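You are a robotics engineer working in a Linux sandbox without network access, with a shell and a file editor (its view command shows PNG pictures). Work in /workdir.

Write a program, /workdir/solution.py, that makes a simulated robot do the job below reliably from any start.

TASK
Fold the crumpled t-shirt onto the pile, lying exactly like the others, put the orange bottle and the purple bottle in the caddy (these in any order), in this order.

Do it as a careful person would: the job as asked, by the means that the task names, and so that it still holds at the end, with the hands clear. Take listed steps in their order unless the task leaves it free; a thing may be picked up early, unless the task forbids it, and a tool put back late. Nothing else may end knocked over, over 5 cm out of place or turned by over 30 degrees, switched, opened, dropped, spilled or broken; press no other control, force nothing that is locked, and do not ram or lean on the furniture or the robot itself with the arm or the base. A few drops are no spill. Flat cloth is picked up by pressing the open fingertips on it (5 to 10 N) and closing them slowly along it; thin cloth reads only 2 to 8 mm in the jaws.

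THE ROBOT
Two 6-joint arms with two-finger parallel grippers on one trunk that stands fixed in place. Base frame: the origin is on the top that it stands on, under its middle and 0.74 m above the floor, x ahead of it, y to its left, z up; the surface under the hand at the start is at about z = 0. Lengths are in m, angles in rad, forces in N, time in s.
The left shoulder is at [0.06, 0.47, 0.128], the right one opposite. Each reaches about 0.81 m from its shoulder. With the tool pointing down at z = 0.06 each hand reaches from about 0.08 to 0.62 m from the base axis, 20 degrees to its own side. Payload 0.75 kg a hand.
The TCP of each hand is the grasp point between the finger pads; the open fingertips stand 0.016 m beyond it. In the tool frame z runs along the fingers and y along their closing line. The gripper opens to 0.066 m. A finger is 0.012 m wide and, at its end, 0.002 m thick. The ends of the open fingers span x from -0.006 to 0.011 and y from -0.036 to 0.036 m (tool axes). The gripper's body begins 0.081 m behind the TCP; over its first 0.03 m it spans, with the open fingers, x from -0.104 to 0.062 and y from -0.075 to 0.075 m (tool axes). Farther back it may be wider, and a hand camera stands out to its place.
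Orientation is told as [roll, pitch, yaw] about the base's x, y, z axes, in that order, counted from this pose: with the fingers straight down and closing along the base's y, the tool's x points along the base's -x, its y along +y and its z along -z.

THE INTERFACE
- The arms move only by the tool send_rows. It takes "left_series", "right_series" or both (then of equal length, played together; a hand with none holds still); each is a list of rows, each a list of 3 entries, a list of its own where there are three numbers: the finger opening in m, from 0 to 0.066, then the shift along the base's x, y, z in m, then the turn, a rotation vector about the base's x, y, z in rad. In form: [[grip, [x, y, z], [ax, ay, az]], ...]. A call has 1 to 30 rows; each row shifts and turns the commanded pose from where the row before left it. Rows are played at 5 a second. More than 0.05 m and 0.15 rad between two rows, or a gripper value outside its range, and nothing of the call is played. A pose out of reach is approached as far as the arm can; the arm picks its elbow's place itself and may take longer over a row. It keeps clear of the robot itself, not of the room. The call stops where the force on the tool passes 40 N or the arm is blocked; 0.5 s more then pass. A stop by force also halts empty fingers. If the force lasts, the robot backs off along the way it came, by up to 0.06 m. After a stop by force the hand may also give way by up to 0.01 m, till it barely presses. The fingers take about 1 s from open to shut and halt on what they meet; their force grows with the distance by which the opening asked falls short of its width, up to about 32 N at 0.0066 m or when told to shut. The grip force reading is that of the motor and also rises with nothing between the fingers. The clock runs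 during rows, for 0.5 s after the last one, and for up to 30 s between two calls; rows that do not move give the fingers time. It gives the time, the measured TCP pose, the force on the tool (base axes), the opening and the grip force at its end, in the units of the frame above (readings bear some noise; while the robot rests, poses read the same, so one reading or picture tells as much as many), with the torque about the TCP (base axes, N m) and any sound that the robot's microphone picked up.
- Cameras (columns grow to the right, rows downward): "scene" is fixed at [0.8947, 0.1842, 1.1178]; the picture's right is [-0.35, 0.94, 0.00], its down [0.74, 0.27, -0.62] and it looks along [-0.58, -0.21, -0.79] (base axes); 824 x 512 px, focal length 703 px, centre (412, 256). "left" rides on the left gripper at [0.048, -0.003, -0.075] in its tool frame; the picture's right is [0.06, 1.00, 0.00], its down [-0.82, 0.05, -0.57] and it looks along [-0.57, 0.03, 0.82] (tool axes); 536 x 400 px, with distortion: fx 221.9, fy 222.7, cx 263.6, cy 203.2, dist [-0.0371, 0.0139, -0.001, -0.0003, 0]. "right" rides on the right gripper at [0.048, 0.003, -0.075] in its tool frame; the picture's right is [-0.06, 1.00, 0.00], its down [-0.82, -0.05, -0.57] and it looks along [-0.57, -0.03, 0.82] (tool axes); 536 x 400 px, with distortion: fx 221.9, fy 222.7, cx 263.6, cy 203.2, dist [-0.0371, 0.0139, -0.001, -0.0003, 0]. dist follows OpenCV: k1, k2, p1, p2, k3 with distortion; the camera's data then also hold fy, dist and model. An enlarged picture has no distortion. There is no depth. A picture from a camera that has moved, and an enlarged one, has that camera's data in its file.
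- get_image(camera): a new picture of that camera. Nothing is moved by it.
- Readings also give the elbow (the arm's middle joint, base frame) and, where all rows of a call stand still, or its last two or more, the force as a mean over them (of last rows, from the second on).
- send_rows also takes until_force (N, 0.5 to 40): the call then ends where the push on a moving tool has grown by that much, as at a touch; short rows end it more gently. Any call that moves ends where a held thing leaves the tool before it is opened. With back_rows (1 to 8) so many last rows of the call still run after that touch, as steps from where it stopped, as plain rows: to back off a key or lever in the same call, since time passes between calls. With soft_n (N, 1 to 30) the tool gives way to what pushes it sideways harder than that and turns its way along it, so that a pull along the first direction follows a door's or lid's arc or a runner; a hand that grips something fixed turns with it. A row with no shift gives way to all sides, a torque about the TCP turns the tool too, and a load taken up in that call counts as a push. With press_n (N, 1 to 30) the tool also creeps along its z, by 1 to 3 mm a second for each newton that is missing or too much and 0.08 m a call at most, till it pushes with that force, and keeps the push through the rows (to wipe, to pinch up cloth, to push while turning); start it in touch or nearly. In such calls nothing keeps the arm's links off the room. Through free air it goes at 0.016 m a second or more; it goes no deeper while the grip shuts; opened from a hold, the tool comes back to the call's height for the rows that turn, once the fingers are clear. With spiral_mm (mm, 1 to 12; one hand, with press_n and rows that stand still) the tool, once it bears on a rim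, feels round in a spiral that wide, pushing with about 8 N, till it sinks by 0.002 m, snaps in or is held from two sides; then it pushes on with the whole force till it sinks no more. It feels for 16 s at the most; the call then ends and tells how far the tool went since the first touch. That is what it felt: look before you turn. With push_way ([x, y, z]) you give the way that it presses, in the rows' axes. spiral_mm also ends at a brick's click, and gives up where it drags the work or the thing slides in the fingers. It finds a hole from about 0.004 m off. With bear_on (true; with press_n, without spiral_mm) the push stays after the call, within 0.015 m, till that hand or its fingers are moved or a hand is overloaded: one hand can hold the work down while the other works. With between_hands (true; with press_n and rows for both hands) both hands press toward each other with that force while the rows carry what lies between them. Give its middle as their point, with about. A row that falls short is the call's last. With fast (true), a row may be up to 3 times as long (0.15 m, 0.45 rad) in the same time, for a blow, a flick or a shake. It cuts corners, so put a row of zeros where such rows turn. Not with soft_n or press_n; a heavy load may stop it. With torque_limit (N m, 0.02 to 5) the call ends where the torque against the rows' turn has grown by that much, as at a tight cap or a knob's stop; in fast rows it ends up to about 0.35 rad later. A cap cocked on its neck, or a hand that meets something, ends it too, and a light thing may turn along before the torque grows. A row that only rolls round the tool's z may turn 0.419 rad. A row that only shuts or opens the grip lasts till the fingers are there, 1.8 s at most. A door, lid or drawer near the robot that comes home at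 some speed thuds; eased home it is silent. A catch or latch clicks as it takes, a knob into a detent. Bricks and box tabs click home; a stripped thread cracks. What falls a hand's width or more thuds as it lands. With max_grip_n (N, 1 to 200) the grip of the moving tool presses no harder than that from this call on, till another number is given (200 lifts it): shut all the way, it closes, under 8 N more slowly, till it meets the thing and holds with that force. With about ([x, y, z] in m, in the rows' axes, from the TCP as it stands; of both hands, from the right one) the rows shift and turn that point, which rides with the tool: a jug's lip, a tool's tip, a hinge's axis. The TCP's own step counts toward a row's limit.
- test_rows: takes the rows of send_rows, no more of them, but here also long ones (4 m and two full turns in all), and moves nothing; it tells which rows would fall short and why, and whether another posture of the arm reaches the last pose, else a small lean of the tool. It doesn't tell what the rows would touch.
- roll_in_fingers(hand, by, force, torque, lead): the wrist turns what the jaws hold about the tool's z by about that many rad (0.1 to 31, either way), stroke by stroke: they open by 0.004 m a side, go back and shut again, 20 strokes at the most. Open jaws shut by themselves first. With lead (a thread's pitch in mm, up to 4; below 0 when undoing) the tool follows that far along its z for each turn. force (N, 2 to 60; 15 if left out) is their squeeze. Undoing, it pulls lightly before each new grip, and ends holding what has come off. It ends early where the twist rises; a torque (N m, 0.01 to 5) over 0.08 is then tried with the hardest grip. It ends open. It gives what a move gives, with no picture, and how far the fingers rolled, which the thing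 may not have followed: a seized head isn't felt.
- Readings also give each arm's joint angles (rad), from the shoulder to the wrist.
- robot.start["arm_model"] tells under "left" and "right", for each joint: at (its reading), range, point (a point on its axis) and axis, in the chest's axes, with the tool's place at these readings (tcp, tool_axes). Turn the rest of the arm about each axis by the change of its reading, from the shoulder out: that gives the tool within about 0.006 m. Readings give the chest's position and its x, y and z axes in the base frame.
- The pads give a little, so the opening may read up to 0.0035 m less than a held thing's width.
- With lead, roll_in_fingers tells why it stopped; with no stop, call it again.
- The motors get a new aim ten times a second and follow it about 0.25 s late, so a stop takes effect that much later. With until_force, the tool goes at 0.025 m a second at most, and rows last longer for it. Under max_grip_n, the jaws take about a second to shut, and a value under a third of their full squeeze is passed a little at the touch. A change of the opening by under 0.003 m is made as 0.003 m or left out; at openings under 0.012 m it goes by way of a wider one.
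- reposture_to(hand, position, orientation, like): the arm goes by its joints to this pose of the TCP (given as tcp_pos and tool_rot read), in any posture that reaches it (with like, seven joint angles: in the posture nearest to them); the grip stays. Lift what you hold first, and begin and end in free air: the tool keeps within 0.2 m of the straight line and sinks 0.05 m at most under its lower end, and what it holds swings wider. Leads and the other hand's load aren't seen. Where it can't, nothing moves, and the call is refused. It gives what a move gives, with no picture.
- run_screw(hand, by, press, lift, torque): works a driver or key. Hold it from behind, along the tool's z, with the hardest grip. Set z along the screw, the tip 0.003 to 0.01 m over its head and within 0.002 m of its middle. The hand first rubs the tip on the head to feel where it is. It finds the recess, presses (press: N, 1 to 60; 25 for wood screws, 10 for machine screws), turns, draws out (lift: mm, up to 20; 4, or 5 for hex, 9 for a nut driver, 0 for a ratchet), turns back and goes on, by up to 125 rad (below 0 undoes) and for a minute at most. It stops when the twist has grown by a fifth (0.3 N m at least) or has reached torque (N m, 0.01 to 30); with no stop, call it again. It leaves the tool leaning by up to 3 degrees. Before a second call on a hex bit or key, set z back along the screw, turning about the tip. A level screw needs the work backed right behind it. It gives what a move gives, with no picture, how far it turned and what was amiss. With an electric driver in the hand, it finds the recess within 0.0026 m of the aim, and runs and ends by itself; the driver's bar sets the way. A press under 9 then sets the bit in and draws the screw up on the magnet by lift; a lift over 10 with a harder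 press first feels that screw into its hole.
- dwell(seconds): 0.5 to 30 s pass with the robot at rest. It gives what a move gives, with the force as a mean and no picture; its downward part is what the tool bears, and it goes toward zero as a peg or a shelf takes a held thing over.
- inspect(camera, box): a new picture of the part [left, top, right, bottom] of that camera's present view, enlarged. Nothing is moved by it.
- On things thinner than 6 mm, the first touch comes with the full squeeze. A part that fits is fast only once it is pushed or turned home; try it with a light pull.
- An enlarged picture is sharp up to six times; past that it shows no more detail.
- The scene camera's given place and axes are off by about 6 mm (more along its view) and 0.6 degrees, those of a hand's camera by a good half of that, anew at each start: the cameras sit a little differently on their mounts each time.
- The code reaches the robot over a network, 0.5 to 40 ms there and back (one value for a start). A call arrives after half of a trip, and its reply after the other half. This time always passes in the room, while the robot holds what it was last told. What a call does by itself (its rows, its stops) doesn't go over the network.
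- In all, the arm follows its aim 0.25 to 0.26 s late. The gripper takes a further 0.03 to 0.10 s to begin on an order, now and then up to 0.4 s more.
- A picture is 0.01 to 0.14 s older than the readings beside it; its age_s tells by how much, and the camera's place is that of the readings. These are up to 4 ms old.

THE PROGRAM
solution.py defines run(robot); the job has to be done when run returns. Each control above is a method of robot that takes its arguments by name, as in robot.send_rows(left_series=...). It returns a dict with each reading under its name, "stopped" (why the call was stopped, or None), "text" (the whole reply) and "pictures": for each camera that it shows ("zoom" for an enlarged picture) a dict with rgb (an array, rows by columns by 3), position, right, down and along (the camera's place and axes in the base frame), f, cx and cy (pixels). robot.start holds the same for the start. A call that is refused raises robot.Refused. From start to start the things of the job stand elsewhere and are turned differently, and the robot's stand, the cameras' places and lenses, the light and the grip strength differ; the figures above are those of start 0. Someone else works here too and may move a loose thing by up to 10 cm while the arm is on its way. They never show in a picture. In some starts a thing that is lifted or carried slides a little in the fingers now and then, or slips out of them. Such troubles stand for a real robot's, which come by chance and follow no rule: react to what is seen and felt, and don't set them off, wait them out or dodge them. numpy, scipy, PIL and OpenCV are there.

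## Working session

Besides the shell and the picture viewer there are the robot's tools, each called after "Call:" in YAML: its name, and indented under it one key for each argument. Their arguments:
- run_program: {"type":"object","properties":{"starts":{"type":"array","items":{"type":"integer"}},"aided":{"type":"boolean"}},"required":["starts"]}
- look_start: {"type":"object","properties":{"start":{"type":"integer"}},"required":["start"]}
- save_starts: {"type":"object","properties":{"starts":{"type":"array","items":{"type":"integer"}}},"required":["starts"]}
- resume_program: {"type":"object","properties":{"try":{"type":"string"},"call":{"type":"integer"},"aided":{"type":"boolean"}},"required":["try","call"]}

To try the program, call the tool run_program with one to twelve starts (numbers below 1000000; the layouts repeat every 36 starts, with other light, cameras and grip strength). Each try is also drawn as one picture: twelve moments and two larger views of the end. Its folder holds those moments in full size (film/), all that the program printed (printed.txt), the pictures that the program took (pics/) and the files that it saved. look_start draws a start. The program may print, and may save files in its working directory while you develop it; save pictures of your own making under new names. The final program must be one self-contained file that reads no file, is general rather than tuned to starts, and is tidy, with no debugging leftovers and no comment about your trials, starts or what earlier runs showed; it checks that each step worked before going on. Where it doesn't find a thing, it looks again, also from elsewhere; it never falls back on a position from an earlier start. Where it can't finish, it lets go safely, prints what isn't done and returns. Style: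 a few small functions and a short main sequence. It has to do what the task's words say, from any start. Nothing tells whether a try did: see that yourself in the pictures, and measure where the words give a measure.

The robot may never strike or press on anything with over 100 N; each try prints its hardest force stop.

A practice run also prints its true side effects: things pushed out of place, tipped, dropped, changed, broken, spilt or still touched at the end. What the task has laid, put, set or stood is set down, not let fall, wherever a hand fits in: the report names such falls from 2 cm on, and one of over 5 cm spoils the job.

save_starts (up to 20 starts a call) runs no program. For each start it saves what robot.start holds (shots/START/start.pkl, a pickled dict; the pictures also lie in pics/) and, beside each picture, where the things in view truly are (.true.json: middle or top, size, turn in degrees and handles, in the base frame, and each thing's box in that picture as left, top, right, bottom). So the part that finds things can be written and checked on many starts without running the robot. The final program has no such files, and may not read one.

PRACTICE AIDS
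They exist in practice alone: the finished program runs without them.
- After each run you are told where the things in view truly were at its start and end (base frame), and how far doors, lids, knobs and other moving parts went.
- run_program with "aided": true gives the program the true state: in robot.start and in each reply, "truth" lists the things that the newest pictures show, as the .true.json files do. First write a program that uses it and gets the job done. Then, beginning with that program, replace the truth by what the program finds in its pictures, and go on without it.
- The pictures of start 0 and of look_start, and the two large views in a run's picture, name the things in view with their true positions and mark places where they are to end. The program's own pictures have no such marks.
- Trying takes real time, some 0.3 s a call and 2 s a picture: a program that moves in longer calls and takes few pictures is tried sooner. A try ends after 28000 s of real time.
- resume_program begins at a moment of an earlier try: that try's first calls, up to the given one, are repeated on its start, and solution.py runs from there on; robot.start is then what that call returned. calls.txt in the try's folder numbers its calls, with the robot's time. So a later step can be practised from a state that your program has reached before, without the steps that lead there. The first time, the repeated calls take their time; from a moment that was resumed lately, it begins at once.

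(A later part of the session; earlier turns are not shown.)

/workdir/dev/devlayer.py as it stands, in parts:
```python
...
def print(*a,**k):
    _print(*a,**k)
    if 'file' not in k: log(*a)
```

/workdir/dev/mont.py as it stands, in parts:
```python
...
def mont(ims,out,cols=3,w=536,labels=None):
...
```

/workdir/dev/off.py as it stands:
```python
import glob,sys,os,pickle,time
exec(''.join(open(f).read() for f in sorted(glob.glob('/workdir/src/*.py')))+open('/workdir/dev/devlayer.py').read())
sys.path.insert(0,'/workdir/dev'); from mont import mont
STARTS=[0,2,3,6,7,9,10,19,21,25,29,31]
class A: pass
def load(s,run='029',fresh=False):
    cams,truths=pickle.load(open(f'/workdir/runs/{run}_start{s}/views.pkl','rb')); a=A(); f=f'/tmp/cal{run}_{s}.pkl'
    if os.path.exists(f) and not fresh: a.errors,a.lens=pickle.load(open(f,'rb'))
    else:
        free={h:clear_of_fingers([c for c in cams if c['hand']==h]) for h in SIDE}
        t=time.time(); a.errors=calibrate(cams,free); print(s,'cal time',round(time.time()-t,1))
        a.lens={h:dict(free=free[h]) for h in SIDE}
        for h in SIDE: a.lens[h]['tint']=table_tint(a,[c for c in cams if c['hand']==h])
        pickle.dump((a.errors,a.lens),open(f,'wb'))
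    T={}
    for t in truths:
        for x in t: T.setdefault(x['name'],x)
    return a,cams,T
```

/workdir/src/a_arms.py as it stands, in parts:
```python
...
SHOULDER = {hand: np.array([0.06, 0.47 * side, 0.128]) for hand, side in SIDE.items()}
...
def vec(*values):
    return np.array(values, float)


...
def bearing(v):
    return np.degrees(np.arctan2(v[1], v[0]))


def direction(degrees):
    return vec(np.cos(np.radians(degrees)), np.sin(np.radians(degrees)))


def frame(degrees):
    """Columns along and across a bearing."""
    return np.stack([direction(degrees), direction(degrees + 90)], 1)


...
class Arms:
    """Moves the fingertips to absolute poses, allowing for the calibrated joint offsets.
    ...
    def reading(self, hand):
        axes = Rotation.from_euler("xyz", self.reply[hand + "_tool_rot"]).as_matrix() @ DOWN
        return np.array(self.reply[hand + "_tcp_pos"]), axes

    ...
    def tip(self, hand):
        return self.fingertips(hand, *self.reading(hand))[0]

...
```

```bash
cd /workdir && grep -h "spread_by_cuffs.pinch:723" runs/033_start*/log.txt | cut -c30-150; cat > /tmp/h.py <<'E'
exec(open('/workdir/dev/off.py').read())
import json,types,re
def cams_at(run,names,n):
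    """pictures of a run with the motor poses from the state dumps"""
    out=[]
    for f,k in zip(names,n):
        j=json.load(open(f[:-4]+'.json')); h='left' if 'left' in f.split('/')[-1] else 'right'
        d,M=pickle.load(open(f'/workdir/runs/{run}/st/{k}.pkl','rb')); a=Arms.__new__(Arms); a.__dict__.update(d)
        c={key:(np.array(v) if isinstance(v,list) else v) for key,v in j.items()}
        c.update(rgb=cv2.imread(f)[...,::-1].copy(),hand=h,pose=a.reading(h)); out.append(c)
    return a,out
ims=[]
for s in (10,1,6,31):
    run=f'033_start{s}'; e=sorted(glob.glob(f'/workdir/runs/{run}/edge*.npy'))[0]; n=int(e[-7:-4]); edge=np.load(e)
    spans = np.linalg.norm(edge[:, None] - edge, axis=2)
    right, left = sorted(edge[list(np.unravel_index(spans.argmax(), spans.shape))], key=lambda tip: tip[1])
    angle = bearing(left - right); mid=(left+right)/2
    left, right = left + frame(angle) @ vec(-0.026, 0.022), right + frame(angle) @ vec(0.027, 0.008)
    hl,hr=angle-180,bearing(right - SHOULDER["right"][:2])
    im=cv2.imread(f'/workdir/runs/{run}/top{n:03d}.png'); k=4
    px=lambda p:(int((p[1]+0.24)*1000*k+k/2),int((p[0]-0.04)*1000*k+k/2))
    im=cv2.resize(im,None,fx=k,fy=k,interpolation=cv2.INTER_CUBIC)
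    for p,h in((left,hl),(right,hr)):
        for sd in(1,-1):
            q=p+sd*0.018*direction(h+90); cv2.line(im,px(q-0.006*direction(h)),px(q+0.006*direction(h)),(0,0,255),5)
    R=cv2.getRotationMatrix2D(px(mid),90-angle,1); R[:,2]+=np.array([500,400])-px(mid)
    ims.append(cv2.warpAffine(im,R,(1000,800))); print(s,round(angle),round(hr),round(spans.max(),3))
mont(ims,'/workdir/view/m.png',2,750)
E
python3 /tmp/h.py
```

```text
3 t=53.3 w=235 | l [258 190   4] F[0 0 8] g0.004 | r [319  12   2] F[-2  0  8] g0.0034 
3 t=55.1 w=364 | l [206 112   3] F[ 0 -2 10] g0.0065 | r [334 -22   2] F[-3 -5  9] g0.0061 
3 t=55.5 w=230 | l [273 222   1] F[ 1 -2  9] g0.0041 | r [438 128  11] F[-5 -7  8] g0.0 
3 t=56.4 w=361 | l [229 242   2] F[ 0 -2 10] g0.0068 | r [302  67   4] F[-3 -2  8] g0.0078 
3 t=50.0 w=207 | l [134 113   0] F[ 0 -2 11] g0.0041 | r [294  26   1] F[ 0  3 13] g0.0041 
3 t=55.6 w=331 | l [210 202   1] F[ 2 -1 11] g0.0044 | r [314  46   8] F[-2 -1  8] g0.0041 
3 t=66.0 w=307 | l [ 61 181   2] F[ 1 -2  9] g0.0043 | r [214  78   3] F[-4 -8  4] g0.0035 
3 t=71.9 w=408 | l [159 258   1] F[ 2 -1 10] g0.0042 | r [307 155   4] F[-3 -9  8] g0.0042 
3 t=56.6 w=365 | l [278 299   2] F[ 1 -1 11] g0.0043 | r [316 122   4] F[ 0 -3  9] g0.0037 
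3 t=52.6 w=249 | l [194 261   3] F[ 2 -2 10] g0.0043 | r [289 110   5] F[-3 -8  9] g0.0027 
10 144 57 0.249
1 129 58 0.246
6 116 68 0.239
31 97 67 0.244
```

View /workdir/view/m.png

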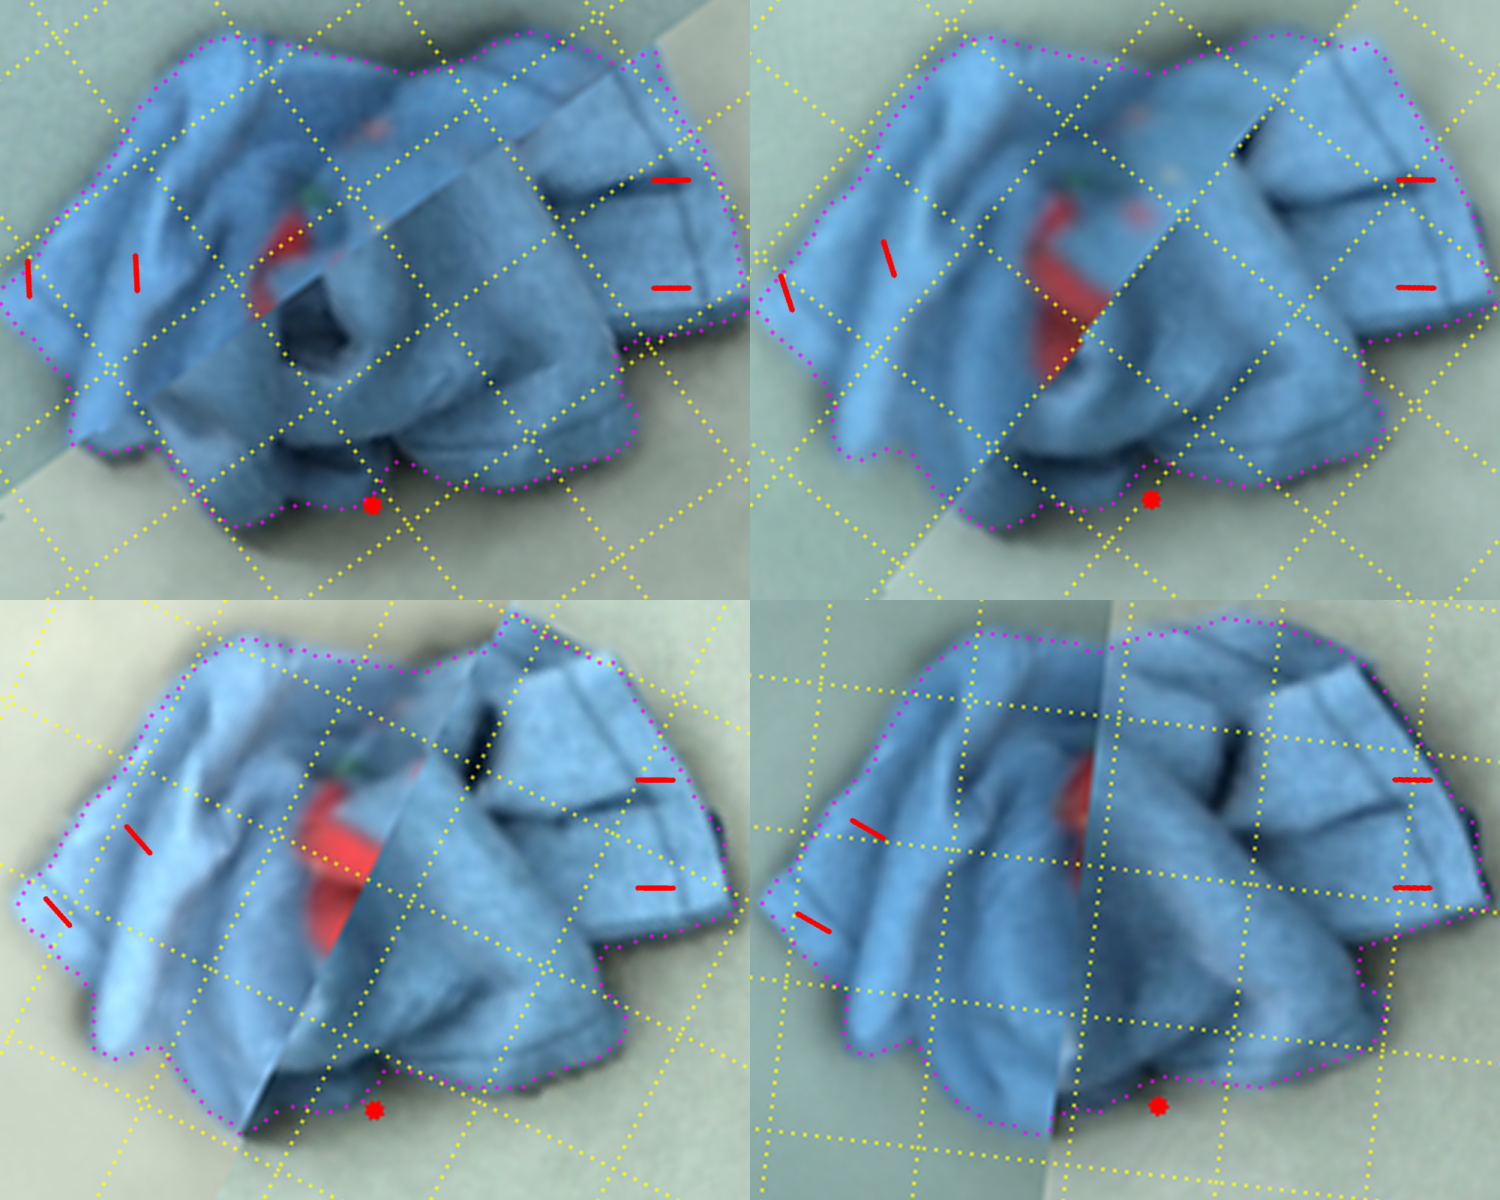

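```bash
cd /workdir && ls src dev && cat mk2.sh && wc -l src/*.py && cat src/a_arms.py src/b_vision.py
```

```text
dev:
acts.py
ba.py
base.py
cal.py
caltest.py
calx.py
camerr.py
colstat.py
devlayer.py
e1.py
e10.py
e11.py
e12.py
e13.py
e14.py
e15.py
e16.py
e17.py
e18.py
e19.py
e2.py
e20.py
e21.py
e22.py
e23.py
e24.py
e25.py
e26.py
e27.py
e28.py
e3.py
e4.py
e5.py
e6.py
e7.py
e8.py
e9.py
hi.py
hooks.py
lay.py
mont.py
off.py
p2.py
p3.py
t1.py
t2.py
top.py
vis.py

src:
a_arms.py
b_vision.py
c_finding.py
d_board.py
e_bottles.py
f_shirt.py
#!/bin/bash
cd /workdir; cat src/*.py dev/devlayer.py "$@" > solution.py; python3 -m py_compile solution.py && date
  187 src/a_arms.py
  188 src/b_vision.py
  139 src/c_finding.py
   68 src/d_board.py
  119 src/e_bottles.py
  171 src/f_shirt.py
  872 total
"""Fold the crumpled t-shirt onto the pile, then stand the two bottles in the caddy.

All places are in the base frame, in metres; angles given to tool() are in degrees.
"""
import cv2
import numpy as np
from scipy.ndimage import binary_fill_holes
from scipy.optimize import least_squares
from scipy.spatial.transform import Rotation

SIDE = {"left": 1, "right": -1}
SHOULDER = {hand: np.array([0.06, 0.47 * side, 0.128]) for hand, side in SIDE.items()}
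UPPER_ARM, FOREARM, WRIST, TIP = 0.3058, 0.3, 0.2, 0.016
OPEN = 0.066
DOWN = np.diag([-1.0, 1.0, -1.0])
UP = np.array([0.0, 0.0, 1.0])


class Failed(Exception):
    """A step did not work and could not be put right."""


# ---------------------------------------------------------------- geometry

def vec(*values):
    return np.array(values, float)


def unit(v):
    return np.asarray(v, float) / np.linalg.norm(v, axis=-1, keepdims=True)


def capped(v, length):
    return v * length / max(length, np.linalg.norm(v))


def at(point, z):
    return vec(point[0], point[1], z)


def bearing(v):
    return np.degrees(np.arctan2(v[1], v[0]))


def direction(degrees):
    return vec(np.cos(np.radians(degrees)), np.sin(np.radians(degrees)))


def frame(degrees):
    """Columns along and across a bearing."""
    return np.stack([direction(degrees), direction(degrees + 90)], 1)


def turn(rotation_vector):
    return Rotation.from_rotvec(rotation_vector).as_matrix()


def turn_between(first, second):
    return Rotation.from_matrix(second @ first.T).as_rotvec()


def tilt(lean, toward):
    return turn(np.radians(lean) * at(direction(toward - 90), 0))


def tool(heading=0.0, lean=0.0, toward=None):
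    """Fingers down, closing across `heading`, then leaning to point `toward` a bearing."""
    return tilt(lean, heading if toward is None else toward) @ turn(np.radians(heading) * UP) @ DOWN


def forearm(hand, tcp, axes):
    """Wrist centre, forearm direction and the reach that is left over."""
    wrist = tcp - WRIST * axes[:, 2]
    span = wrist - SHOULDER[hand]
    length, radius = np.linalg.norm(span), np.hypot(*span[:2])
    bend = (FOREARM ** 2 + length ** 2 - UPPER_ARM ** 2) / (2 * FOREARM * length)
    slope = np.arctan2(span[2], radius) - np.arccos(np.clip(bend, -1, 1))
    return wrist, at(span[:2] / radius * np.cos(slope), np.sin(slope)), UPPER_ARM + FOREARM - length


def reachable(hand, tip, axes):
    """`axes`, leaning away from the shoulder just as far as the arm needs to get to `tip`."""
    for lean in np.arange(0, 85, 0.5):
        leaning = tilt(lean, bearing(tip - SHOULDER[hand])) @ axes
        _, along, spare = forearm(hand, tip - TIP * leaning[:, 2], leaning)
        if spare > 0.02 and along @ leaning[:, 2] > np.cos(2.05):
            break
    return leaning


def deflect(hand, tcp, axes, offsets):
    """Where the tool is when the six joints stand `offsets` off their readings."""
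    wrist, along, _ = forearm(hand, tcp, axes)
    across = unit(np.cross(UP, wrist - SHOULDER[hand]))
    joints = [(SHOULDER[hand], UP), (SHOULDER[hand], across), (wrist - FOREARM * along, across),
              (wrist, along), (wrist, unit(np.cross(along, axes[:, 2]))), (wrist, axes[:, 2])]
    rotation, shift = np.eye(3), np.zeros(3)
    for (point, axis), offset in zip(joints, offsets):
        step = turn(axis * offset)
        shift = shift + rotation @ (point - step @ point)
        rotation = rotation @ step
    return rotation @ tcp + shift, rotation @ axes


# ---------------------------------------------------------------- the arms

class Arms:
    """Moves the fingertips to absolute poses, allowing for the calibrated joint offsets.

    Every move starts from the measured pose, so the lag of the soft joints never adds up."""

    def __init__(self, robot):
        self.robot = robot
        self.reply = robot.start
        self.errors = {hand: np.zeros(12) for hand in SIDE}
        self.lens = {}
        self.grip = dict.fromkeys(SIDE, OPEN)
        self.aim = {hand: self.reading(hand)[1] for hand in SIDE}

    def reading(self, hand):
        axes = Rotation.from_euler("xyz", self.reply[hand + "_tool_rot"]).as_matrix() @ DOWN
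        return np.array(self.reply[hand + "_tcp_pos"]), axes

    def fingertips(self, hand, tcp, axes):
        tcp, axes = deflect(hand, tcp, axes, self.errors[hand][:6])
        return tcp + TIP * axes[:, 2], axes

    def tip(self, hand):
        return self.fingertips(hand, *self.reading(hand))[0]

    def width(self, hand):
        return self.reply[hand + "_gripper_width"]

    def motor_pose(self, hand, tip, axes):
        """The pose that the motors report when the fingertips truly are at (tip, axes)."""
        pose = tip, axes
        for _ in range(5):
            true = self.fingertips(hand, *pose)
            pose = pose[0] + tip - true[0], turn(turn_between(true[1], axes)) @ pose[1]
        return pose

    def leg(self, poses, stop, step):
        """Rows from `poses`, which they update, to `stop`: hand -> (tip, axes, grip), None or left out to keep."""
        ways = {}
        for hand, pose in poses.items():
            tip, axes, grip = (*stop.get(hand, ()), None, None, None)[:3]
            start = end = self.fingertips(hand, *pose)
            self.aim[hand] = self.aim[hand] if axes is None else axes
            if tip is not None:
                end = tip, reachable(hand, tip, self.aim[hand])
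            ways[hand] = *start, end[0] - start[0], turn_between(start[1], end[1]), self.grip[hand]
            self.grip[hand] = self.grip[hand] if grip is None else grip
        count = int(max(max(np.linalg.norm(way[2]) / step, np.linalg.norm(way[3]) / 0.13) for way in ways.values())) + 1
        rows = {hand: [] for hand in poses}
        for hand, (tip, axes, shift, rotation, grip) in ways.items():
            for part in np.arange(1, count + 1) / count:
                old = poses[hand]
                if shift.any():
                    poses[hand] = self.motor_pose(hand, tip + shift * part, turn(rotation * part) @ axes)
                moved, turned = capped(poses[hand][0] - old[0], 0.049), capped(turn_between(old[1], poses[hand][1]), 0.149)
                poses[hand] = old[0] + moved, turn(turned) @ old[1]
                opening = float(np.clip(grip + (self.grip[hand] - grip) * part, 0, OPEN))
                rows[hand].append([opening, moved.tolist(), turned.tolist()])
        return rows

    def move(self, *stops, step=0.045, **options):
        """Goes through the stops in turn, `step` metres to a row; fails where the arms don't get through."""
        poses = {hand: self.reading(hand) for hand in SIDE if any(hand in stop for stop in stops)}
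        legs = [self.leg(poses, stop, step) for stop in stops]
        rows = {hand + "_series": [row for leg in legs for row in leg[hand]] for hand in poses}
        for first in range(0, max(map(len, rows.values())), 30):
            self.reply = self.robot.send_rows(**{key: rows[key][first:first + 30] for key in rows}, **options)
            trouble = self.reply["stopped"] or [self.reply[key] for key in self.reply if "out of reach" in key]
            if trouble:
                self.grip = {hand: self.grip[hand] and self.width(hand) for hand in SIDE}
                raise Failed(f"a move was cut short ({trouble})")

    def rise(self, hands, z):
        """Takes the hands straight up to z, if they are lower."""
        low = [hand for hand in hands if self.tip(hand)[2] < z - 0.02]
        if low:
            self.move({hand: (at(self.tip(hand), z),) for hand in low})

    def rest(self, hand):
        """Takes a hand back to its own side, out of the other one's way."""
        self.rise([hand], 0.2)
        self.move({hand: (vec(0.28, 0.06 + 0.36 * SIDE[hand], 0.25), tool(-30 * SIDE[hand]), OPEN)})


# ---------------------------------------------------------------- cameras

CELL = 0.002
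FLOOR = -0.74
GRID = np.stack(np.meshgrid(np.arange(-0.06, 0.66, CELL), np.arange(-0.66, 0.74, CELL), indexing="ij"), -1)
ERROR_SPREAD = np.repeat([0.02, 0.05, 0.006, 0.003], 3)


def camera_axes(camera):
    return np.stack([camera["right"], camera["down"], camera["along"]], 1)


def lens_matrix(camera):
    return np.array([[camera["f"], 0, camera["cx"]], [0, camera["fy"], camera["cy"]], [0, 0, 1]])


def snap(arms, hand):
    """A picture from a hand's camera, with the pose that the motors report."""
    camera = arms.robot.get_image(camera=hand)["pictures"][hand]
    return dict(camera, hand=hand, pose=arms.reading(hand))


def true_pose(camera, errors):
    """Place and axes of a hand's camera, given the joint offsets and the errors of its mount."""
    tcp, axes = camera["pose"]
    true_tcp, true_axes = deflect(camera["hand"], tcp, axes, errors[:6])
    return (true_tcp + true_axes @ (axes.T @ (camera["position"] - tcp) + errors[9:]),
            true_axes @ turn(errors[6:9]) @ axes.T @ camera_axes(camera))


def sight_lines(camera, pixels):
    """Unit rays through pixels, in the camera's axes."""
    pixels = np.asarray(pixels, float).reshape(-1, 1, 2)
    flat = cv2.undistortPoints(pixels, lens_matrix(camera), np.asarray(camera["dist"], float))[:, 0]
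    return unit(np.c_[flat, np.ones(len(flat))])


def morph(mask, operation, size):
    kernel = cv2.getStructuringElement(cv2.MORPH_ELLIPSE, (size, size))
    return cv2.morphologyEx(mask.astype(np.uint8), operation, kernel) > 0


def clear_of_fingers(cameras):
    """The pixels of a hand's camera that its open fingers leave free: the fingers are dark in every view."""
    brightest = np.sort([camera["rgb"].max(2) for camera in cameras], 0)[-2]
    return ~morph(brightest < 0.5 * np.median(brightest[:100]), cv2.MORPH_DILATE, 11)


def matched_rays(cameras, free):
    """Features seen in two of the pictures: rows of (first picture, second picture, ray, ray)."""
    sift, features = cv2.SIFT_create(contrastThreshold=0.015, enable_precise_upscale=True), []
    for camera in cameras:
        grey = cv2.cvtColor(camera["rgb"], cv2.COLOR_RGB2GRAY)
        points, descriptors = sift.detectAndCompute(grey, free[camera["hand"]].astype(np.uint8))
        features.append((sight_lines(camera, [point.pt for point in points]), descriptors))
    return np.array([(i, j, *features[i][0][best.queryIdx], *features[j][0][best.trainIdx])
                     for i in range(len(cameras)) for j in range(i)
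                     for best, second in cv2.BFMatcher().knnMatch(features[i][1], features[j][1], 2)
                     if best.distance < 0.75 * second.distance])


def calibrate(cameras, free):
    """The joint offsets and camera mounts under which the sight lines of matched features meet,
    those of the floor's features at the floor's height."""
    matches = matched_rays(cameras, free)
    first, second = matches[:, :2].astype(int).T
    spread = np.tile(ERROR_SPREAD, 2)

    def misses(errors):
        errors = dict(zip(SIDE, errors.reshape(2, -1)))
        places, axes = map(np.array, zip(*[true_pose(camera, errors[camera["hand"]]) for camera in cameras]))
        a = np.einsum("nij,nj->ni", axes[first], matches[:, 2:5])
        b = np.einsum("nij,nj->ni", axes[second], matches[:, 5:])
        across_a, across_b = (np.cross(places[second] - places[first], ray) for ray in (a, b))
        apart = (across_a * b).sum(1) / np.sqrt((across_a ** 2 + across_b ** 2).sum(1))
        on_floor = places[first] + a * ((FLOOR - places[first, 2]) / np.minimum(a[:, 2], -0.05))[:, None]
        off_floor = (np.cross(unit(on_floor - places[second]), b) * unit(across_b)).sum(1) / np.sqrt(2)
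        return cameras[0]["f"] * np.array([apart, off_floor])

    errors = np.zeros(24)
    for pixels in (12, 8, 5, 3, 2, 1.5, 1, 1, 1, 1):
        weights = 1 / (1 + np.cumsum(misses(errors) ** 2, 0) / pixels ** 2) / pixels
        errors = least_squares(lambda x: np.r_[(weights * misses(x)).ravel(), 1.5 * x / spread], errors,
                               x_scale=spread, max_nfev=3).x
    return dict(zip(SIDE, errors.reshape(2, -1)))


def chroma(rgb):
    """Red and blue against green, as logarithms: light and shade hardly change them."""
    logs = np.log(rgb.astype(np.float32) + 8)
    return logs[..., ::2] - logs[..., 1:2]


def from_above(arms, camera, z):
    """The picture redrawn on GRID for things at height z, and how steeply each cell is seen (0: not at all)."""
    place, axes = true_pose(camera, arms.errors[camera["hand"]])
    size = GRID.shape[1::-1]
    to_cell = np.array([[0, CELL, GRID[0, 0, 0] - place[0]], [CELL, 0, GRID[0, 0, 1] - place[1]], [0, 0, z - place[2]]])
    maps = cv2.initUndistortRectifyMap(lens_matrix(camera), np.asarray(camera["dist"], float),
                                       np.linalg.inv(axes.T @ to_cell), np.eye(3), size, cv2.CV_32FC1)
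    rays = unit(np.dstack([GRID - place[:2], np.full(GRID.shape[:2], z - place[2])]))
    free = cv2.remap(arms.lens[camera["hand"]]["free"].astype(np.uint8), *maps, cv2.INTER_NEAREST)
    rgb = cv2.remap(camera["rgb"], *maps, cv2.INTER_LINEAR, borderMode=cv2.BORDER_REPLICATE)
    return rgb, free * (rays @ axes[:, 2] > 0.45) * -rays[..., 2]


def table_tint(arms, cameras):
    """The commonest colour of the work area, which is the table's, as this camera shows it."""
    area = (GRID[..., 0] < 0.45) & (abs(GRID[..., 1]) < 0.5)
    views = [from_above(arms, camera, 0) for camera in cameras]
    colours = np.vstack([chroma(rgb[(steep > 0.6) & area & (rgb.max(2) > 80)]) for rgb, steep in views])
    tint = np.median(colours, 0)
    for radius in (0.15, 0.08):
        tint = np.median(colours[np.linalg.norm(colours - tint, axis=1) < radius], 0)
    return tint


class Map:
    """The table from above: each cell's colour against the table's, from the picture that sees it best."""

    def __init__(self, arms, cameras, z=0.005):
        views = [from_above(arms, camera, z) for camera in cameras]
        steep = np.array([steep for _, steep in views])
        self.seen = steep.max(0) > 0
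        best = steep.argmax(0)
        self.rgb = np.take_along_axis(np.array([rgb for rgb, _ in views]), best[None, ..., None], 0)[0]
        self.rgb[~self.seen] = 0
        tints = np.array([arms.lens[camera["hand"]]["tint"] for camera in cameras])
        self.red, self.blue = np.moveaxis(chroma(self.rgb) - tints[best], 2, 0)
        self.bright = self.rgb.max(2)

    def table(self):
        return (np.hypot(self.red, self.blue) < 0.08) & (self.bright > 60)

    def cloth(self):
        return (self.blue - self.red > 0.3) & (self.red < 0) & self.seen

    def board(self):
        return (self.red > 0.05) & (self.red < 0.2) & (self.blue > 0.055) & self.seen

    def white(self):
        return (self.red > 0.08) & (self.red < 0.23) & (abs(self.blue) < 0.08) & (self.bright > 100)

    def orange(self):
        return (self.red > 0.33) & (self.blue < -0.5)

    def purple(self):
        return (self.red > 0.35) & (self.blue > 0.5)

    def print_on_cloth(self):
        return (self.red > 0.6) & (self.blue > -0.35) & (self.blue < self.red - 0.4)


def votes(arms, cameras, z, test):
    """For each cell at height z, how many of the pictures pass a Map's test there, and how many show it."""
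    views = [Map(arms, [camera], z) for camera in cameras]
    return sum(test(view) & view.seen for view in views), sum(view.seen for view in views)


def near(point, radius):
    return np.linalg.norm(GRID - point[:2], axis=2) < radius


def outside(points, pose, size):
    """How far points lie outside a rectangle of this size at pose (x, y, bearing); negative inside."""
    return (abs((points - pose[:2]) @ frame(pose[2])) - size / 2).max(-1)


def blobs(mask, least=0.0):
    """The connected parts of a mask with more than `least` square metres, largest first."""
    count, labels, stats, _ = cv2.connectedComponentsWithStats(mask.astype(np.uint8))
    areas = stats[:, cv2.CC_STAT_AREA] * CELL ** 2
    return [labels == k for k in sorted(range(1, count), key=lambda k: -areas[k]) if areas[k] > least]


def outline(mask):
    contours, _ = cv2.findContours(mask.astype(np.uint8), cv2.RETR_EXTERNAL, cv2.CHAIN_APPROX_NONE)
    cells = max(contours, key=len)[:, 0]
    return GRID[cells[:, 1], cells[:, 0]]


def garments(view):
    """Masks of the blue shirts in a map, their prints included."""
    cloth = morph(view.cloth(), cv2.MORPH_OPEN, 3)
    cloth |= view.print_on_cloth() & morph(cloth, cv2.MORPH_DILATE, 31)
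    return [binary_fill_holes(blob) for blob in blobs(morph(cloth, cv2.MORPH_CLOSE, 5), 0.008)]
```

```bash
cd /workdir && cat src/c_finding.py src/d_board.py
```

```text
# ---------------------------------------------------------------- finding things

BOARD, CADDY = vec(0.26, 0.21), vec(0.13, 0.085)
BOTTLE_RADIUS, BOTTLE_SHOULDER = 0.019, 0.06
SURVEY = [((0.23, 0.48, 0.33, 0, 0), (0.2, -0.25, 0.33, 0, 0)),
          ((0.36, 0.38, 0.21, -30, 0), (0.36, -0.36, 0.21, 30, 0)),
          ((0.19, 0.31, 0.27, -10, 0), (0.19, 0.08, 0.27, 0, 0)),
          ((0.19, 0.11, 0.27, 0, 0), (0.19, -0.12, 0.27, 10, 0)),
          ((0.31, 0.08, 0.24, 0, 0), (0.42, -0.17, 0.19, 0, 10)),
          ((0.42, 0.31, 0.19, 0, 10), (0.31, 0.06, 0.24, 0, 0)),
          ((0.32, 0.27, 0.29, -90, 13), (0.32, -0.11, 0.29, 90, 13)),
          ((0.17, 0.26, 0.22, -45, 10), (0.2, -0.34, 0.27, 70, 0))]


def look(arms, **views):
    """Takes each named hand to its (x, y, z, heading, lean), and a picture from there."""
    arms.rise(views, 0.15)
    arms.move({hand: (vec(*view[:3]), tool(*view[3:]), OPEN) for hand, view in views.items()},
              dict.fromkeys(views, ()))
    return [snap(arms, hand) for hand in views]


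def survey(arms):
    """Looks over the table with both hands and calibrates them on what they saw."""
    arms.rise(SIDE, 0.28)
    cameras = [camera for left, right in SURVEY for camera in look(arms, left=left, right=right)]
    own = {hand: [camera for camera in cameras if camera["hand"] == hand] for hand in SIDE}
    arms.lens = {hand: {"free": clear_of_fingers(own[hand])} for hand in SIDE}
    arms.errors = calibrate(cameras, {hand: arms.lens[hand]["free"] for hand in SIDE})
    for hand in SIDE:
        arms.lens[hand]["tint"] = table_tint(arms, own[hand])
    return cameras


def shirts_in(arms, cameras):
    """The middles of the crumpled shirt and of the pile, which lies to its left."""
    blue, seen = votes(arms, cameras, 0.02, lambda view: view.cloth() | view.print_on_cloth())
    found = [GRID[blob].mean(0) for blob in blobs(morph((blue > 0.6 * seen) & (blue > 1), cv2.MORPH_OPEN, 5), 0.01)]
    if len(found) < 2:
        raise Failed("the shirt and the pile are not both to be seen")
    return sorted(found[:2], key=lambda middle: middle[1])


def fit_board(arms, cameras, middle):
    """The pose (x, y, bearing of the long side) of the board under the pile, from its edges on the table."""
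    edges = []
    for camera in cameras:
        view = Map(arms, [camera], 0.006)
        board = morph(view.board() & near(middle, 0.2) & ~near(SHOULDER["left"], 0.11), cv2.MORPH_OPEN, 2)
        edges.append(GRID[board & morph(view.table() & ~view.board(), cv2.MORPH_DILATE, 3)])
    edges = np.vstack(edges)
    fits = [least_squares(lambda pose: outside(edges, pose, BOARD - CELL), [*middle[:2], angle],
                          loss="cauchy", f_scale=0.003, x_scale=[1, 1, 500])
            for angle in (-30, -15, 0, 15, 30) if len(edges) > 40]
    best = min(fits, key=lambda fit: fit.cost, default=None)
    return best.x if best and np.median(abs(best.fun)) < 0.003 and np.hypot(*best.x[:2] - middle[:2]) < 0.06 else None


def find_board(arms, guess):
    """The board's pose and two pictures of it from above, taken with the left hand."""
    for height in (0.31, 0.36, 0.33):
        cameras = []
        for aside in (-0.075, 0.075):
            place = guess[:2] + frame(guess[2]) @ vec(-0.12, aside)
            cameras += look(arms, left=(max(place[0], 0.17), place[1], height, guess[2], 0))
        blue, seen = votes(arms, cameras, 0.05, lambda view: view.cloth() | view.print_on_cloth())
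        middles = [GRID[blob].mean(0) for blob in blobs((blue > 0) & (blue == seen), 0.015)]
        for middle in sorted(middles, key=lambda middle: np.hypot(*middle - guess[:2])):
            pose = fit_board(arms, cameras, middle)
            if pose is not None and np.hypot(*pose[:2] - guess[:2]) < 0.05:
                return pose, cameras
            if pose is not None:
                guess = pose
                break
    raise Failed("the pile's board is not to be seen")


def extent(arms, cameras, board, z):
    """The lowest and highest (along, across), in the board's axes, of the blue cloth at height z over it."""
    blue, seen = votes(arms, cameras, z, lambda view: view.cloth() | view.print_on_cloth())
    found = blobs(morph((blue > 0) & (blue == seen), cv2.MORPH_CLOSE, 7) & (outside(GRID, board, BOARD) < 0.06), 0.01)
    if not found:
        raise Failed("no shirt is to be seen on the board")
    cells = (GRID[binary_fill_holes(found[0])] - board[:2]) @ frame(board[2])
    return np.percentile(cells, [0.7, 99.3], axis=0) + [[-0.003], [0.003]]


def fit_caddy(arms, cameras):
    """The pose of the caddy: where white walls lie just inside its rim's outline and none just outside."""
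    white, seen = votes(arms, cameras, 0.04, Map.white)
    score = np.where(seen > 0, white / np.maximum(seen, 1), 0).astype(np.float32)
    offsets, fits = GRID[:101, :101] - GRID[50, 50], []
    for angle in np.arange(-90, 90, 3.0):
        gap = outside(offsets, vec(0, 0, angle), CADDY)
        walls, around = (gap > -0.01) & (gap <= 0), (gap > 0) & (gap < 0.01)
        match = cv2.filter2D(score, -1, walls / walls.sum() - around / around.sum(), borderType=cv2.BORDER_CONSTANT)
        match[GRID[..., 1] > 0.05] = 0
        fits.append((match.max(), *GRID[np.unravel_index(match.argmax(), match.shape)], angle))
    best = max(fits)
    return vec(*best[1:]) if best[0] > 0.35 else None


def spot_bottle(arms, cameras, colour):
    """Roughly where the bottle of this colour stands: where most of the pictures show its colour."""
    painted, seen = votes(arms, cameras, 0.045, getattr(Map, colour))
    share = cv2.GaussianBlur(painted / (seen + 1.0), (0, 0), 0.012 / CELL) * (GRID[..., 0] < 0.58)
    return GRID[np.unravel_index(share.argmax(), share.shape)] if share.max() > 0.1 else None


def fit_bottle(arms, camera, colour):
    """Where a standing bottle has the outline that this picture shows in its colour."""
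    view = Map(arms, [camera], 0)
    found = blobs(morph(getattr(view, colour)() & view.seen, cv2.MORPH_CLOSE, 15) & (GRID[..., 0] < 0.6), 0.0004)
    if not found:
        return None
    eye = true_pose(camera, arms.errors[camera["hand"]])[0]
    ways = direction(np.arange(0, 360, 15))
    reach = ((GRID[found[0]] - eye[:2]) @ ways).max(0) + CELL / 2

    def gaps(place):
        ring = (place - eye[:2]) @ ways + BOTTLE_RADIUS
        return np.maximum(ring, ring * eye[2] / (eye[2] - BOTTLE_SHOULDER)) - reach

    return least_squares(gaps, GRID[found[0]].mean(0), loss="soft_l1", f_scale=0.001).x


def shirt_outline(arms, middle, asides=(0.24, 0.16), z=0.005):
    """The outline of the loose shirt, seen by both hands from its two sides."""
    for height in (0.29, 0.35):
        cameras = [camera for aside in asides for camera in
                   look(arms, **{hand: (max(middle[0], 0.2), middle[1] + side * aside, height, -90 * side, 13)
                                 for hand, side in SIDE.items()})]
        view = Map(arms, cameras, z)
        found = [shirt for shirt in garments(view) if abs(GRID[shirt][:, 1].mean() - middle[1]) < 0.15]
        if found:
            return outline(found[0])
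    raise Failed("the shirt is not to be seen")


# ---------------------------------------------------------------- sliding the pile

GYRATION = 0.13
ARM_FOOT = GRID[abs(np.max((GRID - SHOULDER["left"][:2]) @ direction(np.arange(0, 360, 45)), 2) - 0.105) < CELL / 2]


def on_arc(pose, goal, part):
    """The pose this far along the steadily turning way from pose to goal."""
    turned = goal[2] - pose[2]
    return vec(*pose[:2] + frame(turned * (part - 1) / 2) @ (goal[:2] - pose[:2]) * part, pose[2] + turned * part)


def push_board(arms, pose, goal):
    """Slides the board along one arc from pose to goal, with both open fingertips against an edge."""
    chord, turned = goal[:2] - pose[:2], goal[2] - pose[2]
    side = max((-90, 0, 90, 180), key=lambda side: chord @ direction(pose[2] + turned / 2 + side))
    ahead, aside = chord @ frame(pose[2] + turned / 2 + side)
    depth = BOARD[side // 90 % 2] / 2
    room = BOARD.sum() / 2 - depth - 0.045
    offset = np.clip(-(GYRATION ** 2 * np.radians(turned) + depth * aside) / ahead, -room, room)

    def stop(part, gap, z):
        *centre, angle = on_arc(pose, goal, part) + (0, 0, side)
        heading = angle if -135 < angle < 45 else angle - 180
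        return {"left": (at(centre + frame(angle) @ vec(-depth - gap, offset), z), tool(heading, 22, angle), OPEN)}

    arms.move(stop(0, 0.045, 0.16), stop(0, 0.025, 0.06), stop(0, 0.025, 0.015))
    arms.move(stop(0, 0.025, 0.003), {"left": ()}, step=0.008, press_n=4)
    arms.move(*[stop(part, -0.002, arms.tip("left")[2]) for part in np.linspace(0, 1, 7)], step=0.014, press_n=4)
    arms.move(stop(1, 0.025, 0.025), stop(1, 0.05, 0.17))


def slide_pile(arms, pose, goal, slack):
    """Pushes the board till it is within `slack` of the goal; gives its pose and pictures of it."""
    for _ in range(3):
        push_board(arms, pose, goal)
        pose, cameras = find_board(arms, goal)
        if np.hypot(*pose[:2] - goal[:2]) < slack:
            return pose, cameras
    raise Failed("the pile does not slide to where it should be")


def hindrance(pose, goal):
    """How badly a sideways push from pose to goal would slip on the fingertips or graze the arm's foot."""
    ahead, aside = abs((goal[:2] - pose[:2]) @ frame((pose[2] + goal[2]) / 2 + 90))
    gaps = [outside(ARM_FOOT, on_arc(pose, goal, part), BOARD).min() for part in np.linspace(0, 1, 12)]
    grazing = np.maximum(0, 0.027 - np.array(gaps)).mean()
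    return 3 * max(0, aside - 0.19 * ahead) + 10 * grazing + 0.0003 * abs(goal[2] - pose[2])


def dock_for(board, edge):
    """A pose of the board right beside the folded shirt, where the right hand too reaches over the pile."""
    def beside(x, angle):
        across = (edge[edge[:, 0] < x + 0.14] - (x, 0)) @ direction(angle + 90)
        return vec(x, (across.max() + BOARD[1] / 2 + 0.016) / direction(angle)[0], angle)

    def cost(dock):
        return np.hypot(*dock[:2] + frame(dock[2]) @ vec(0.09, -0.075) - SHOULDER["right"][:2]) + hindrance(board, dock)

    return min((beside(x, angle) for x in np.arange(0.29, 0.41, 0.01) for angle in range(-20, 13, 4)), key=cost)


def way_home(board, home):
    """The pose nearest to `home` that the board gets to without catching on the arm's foot."""
    return min((home + (ahead, 0, 0) for ahead in np.arange(0, 0.021, 0.004)),
               key=lambda goal: goal[0] + hindrance(board, goal))
```

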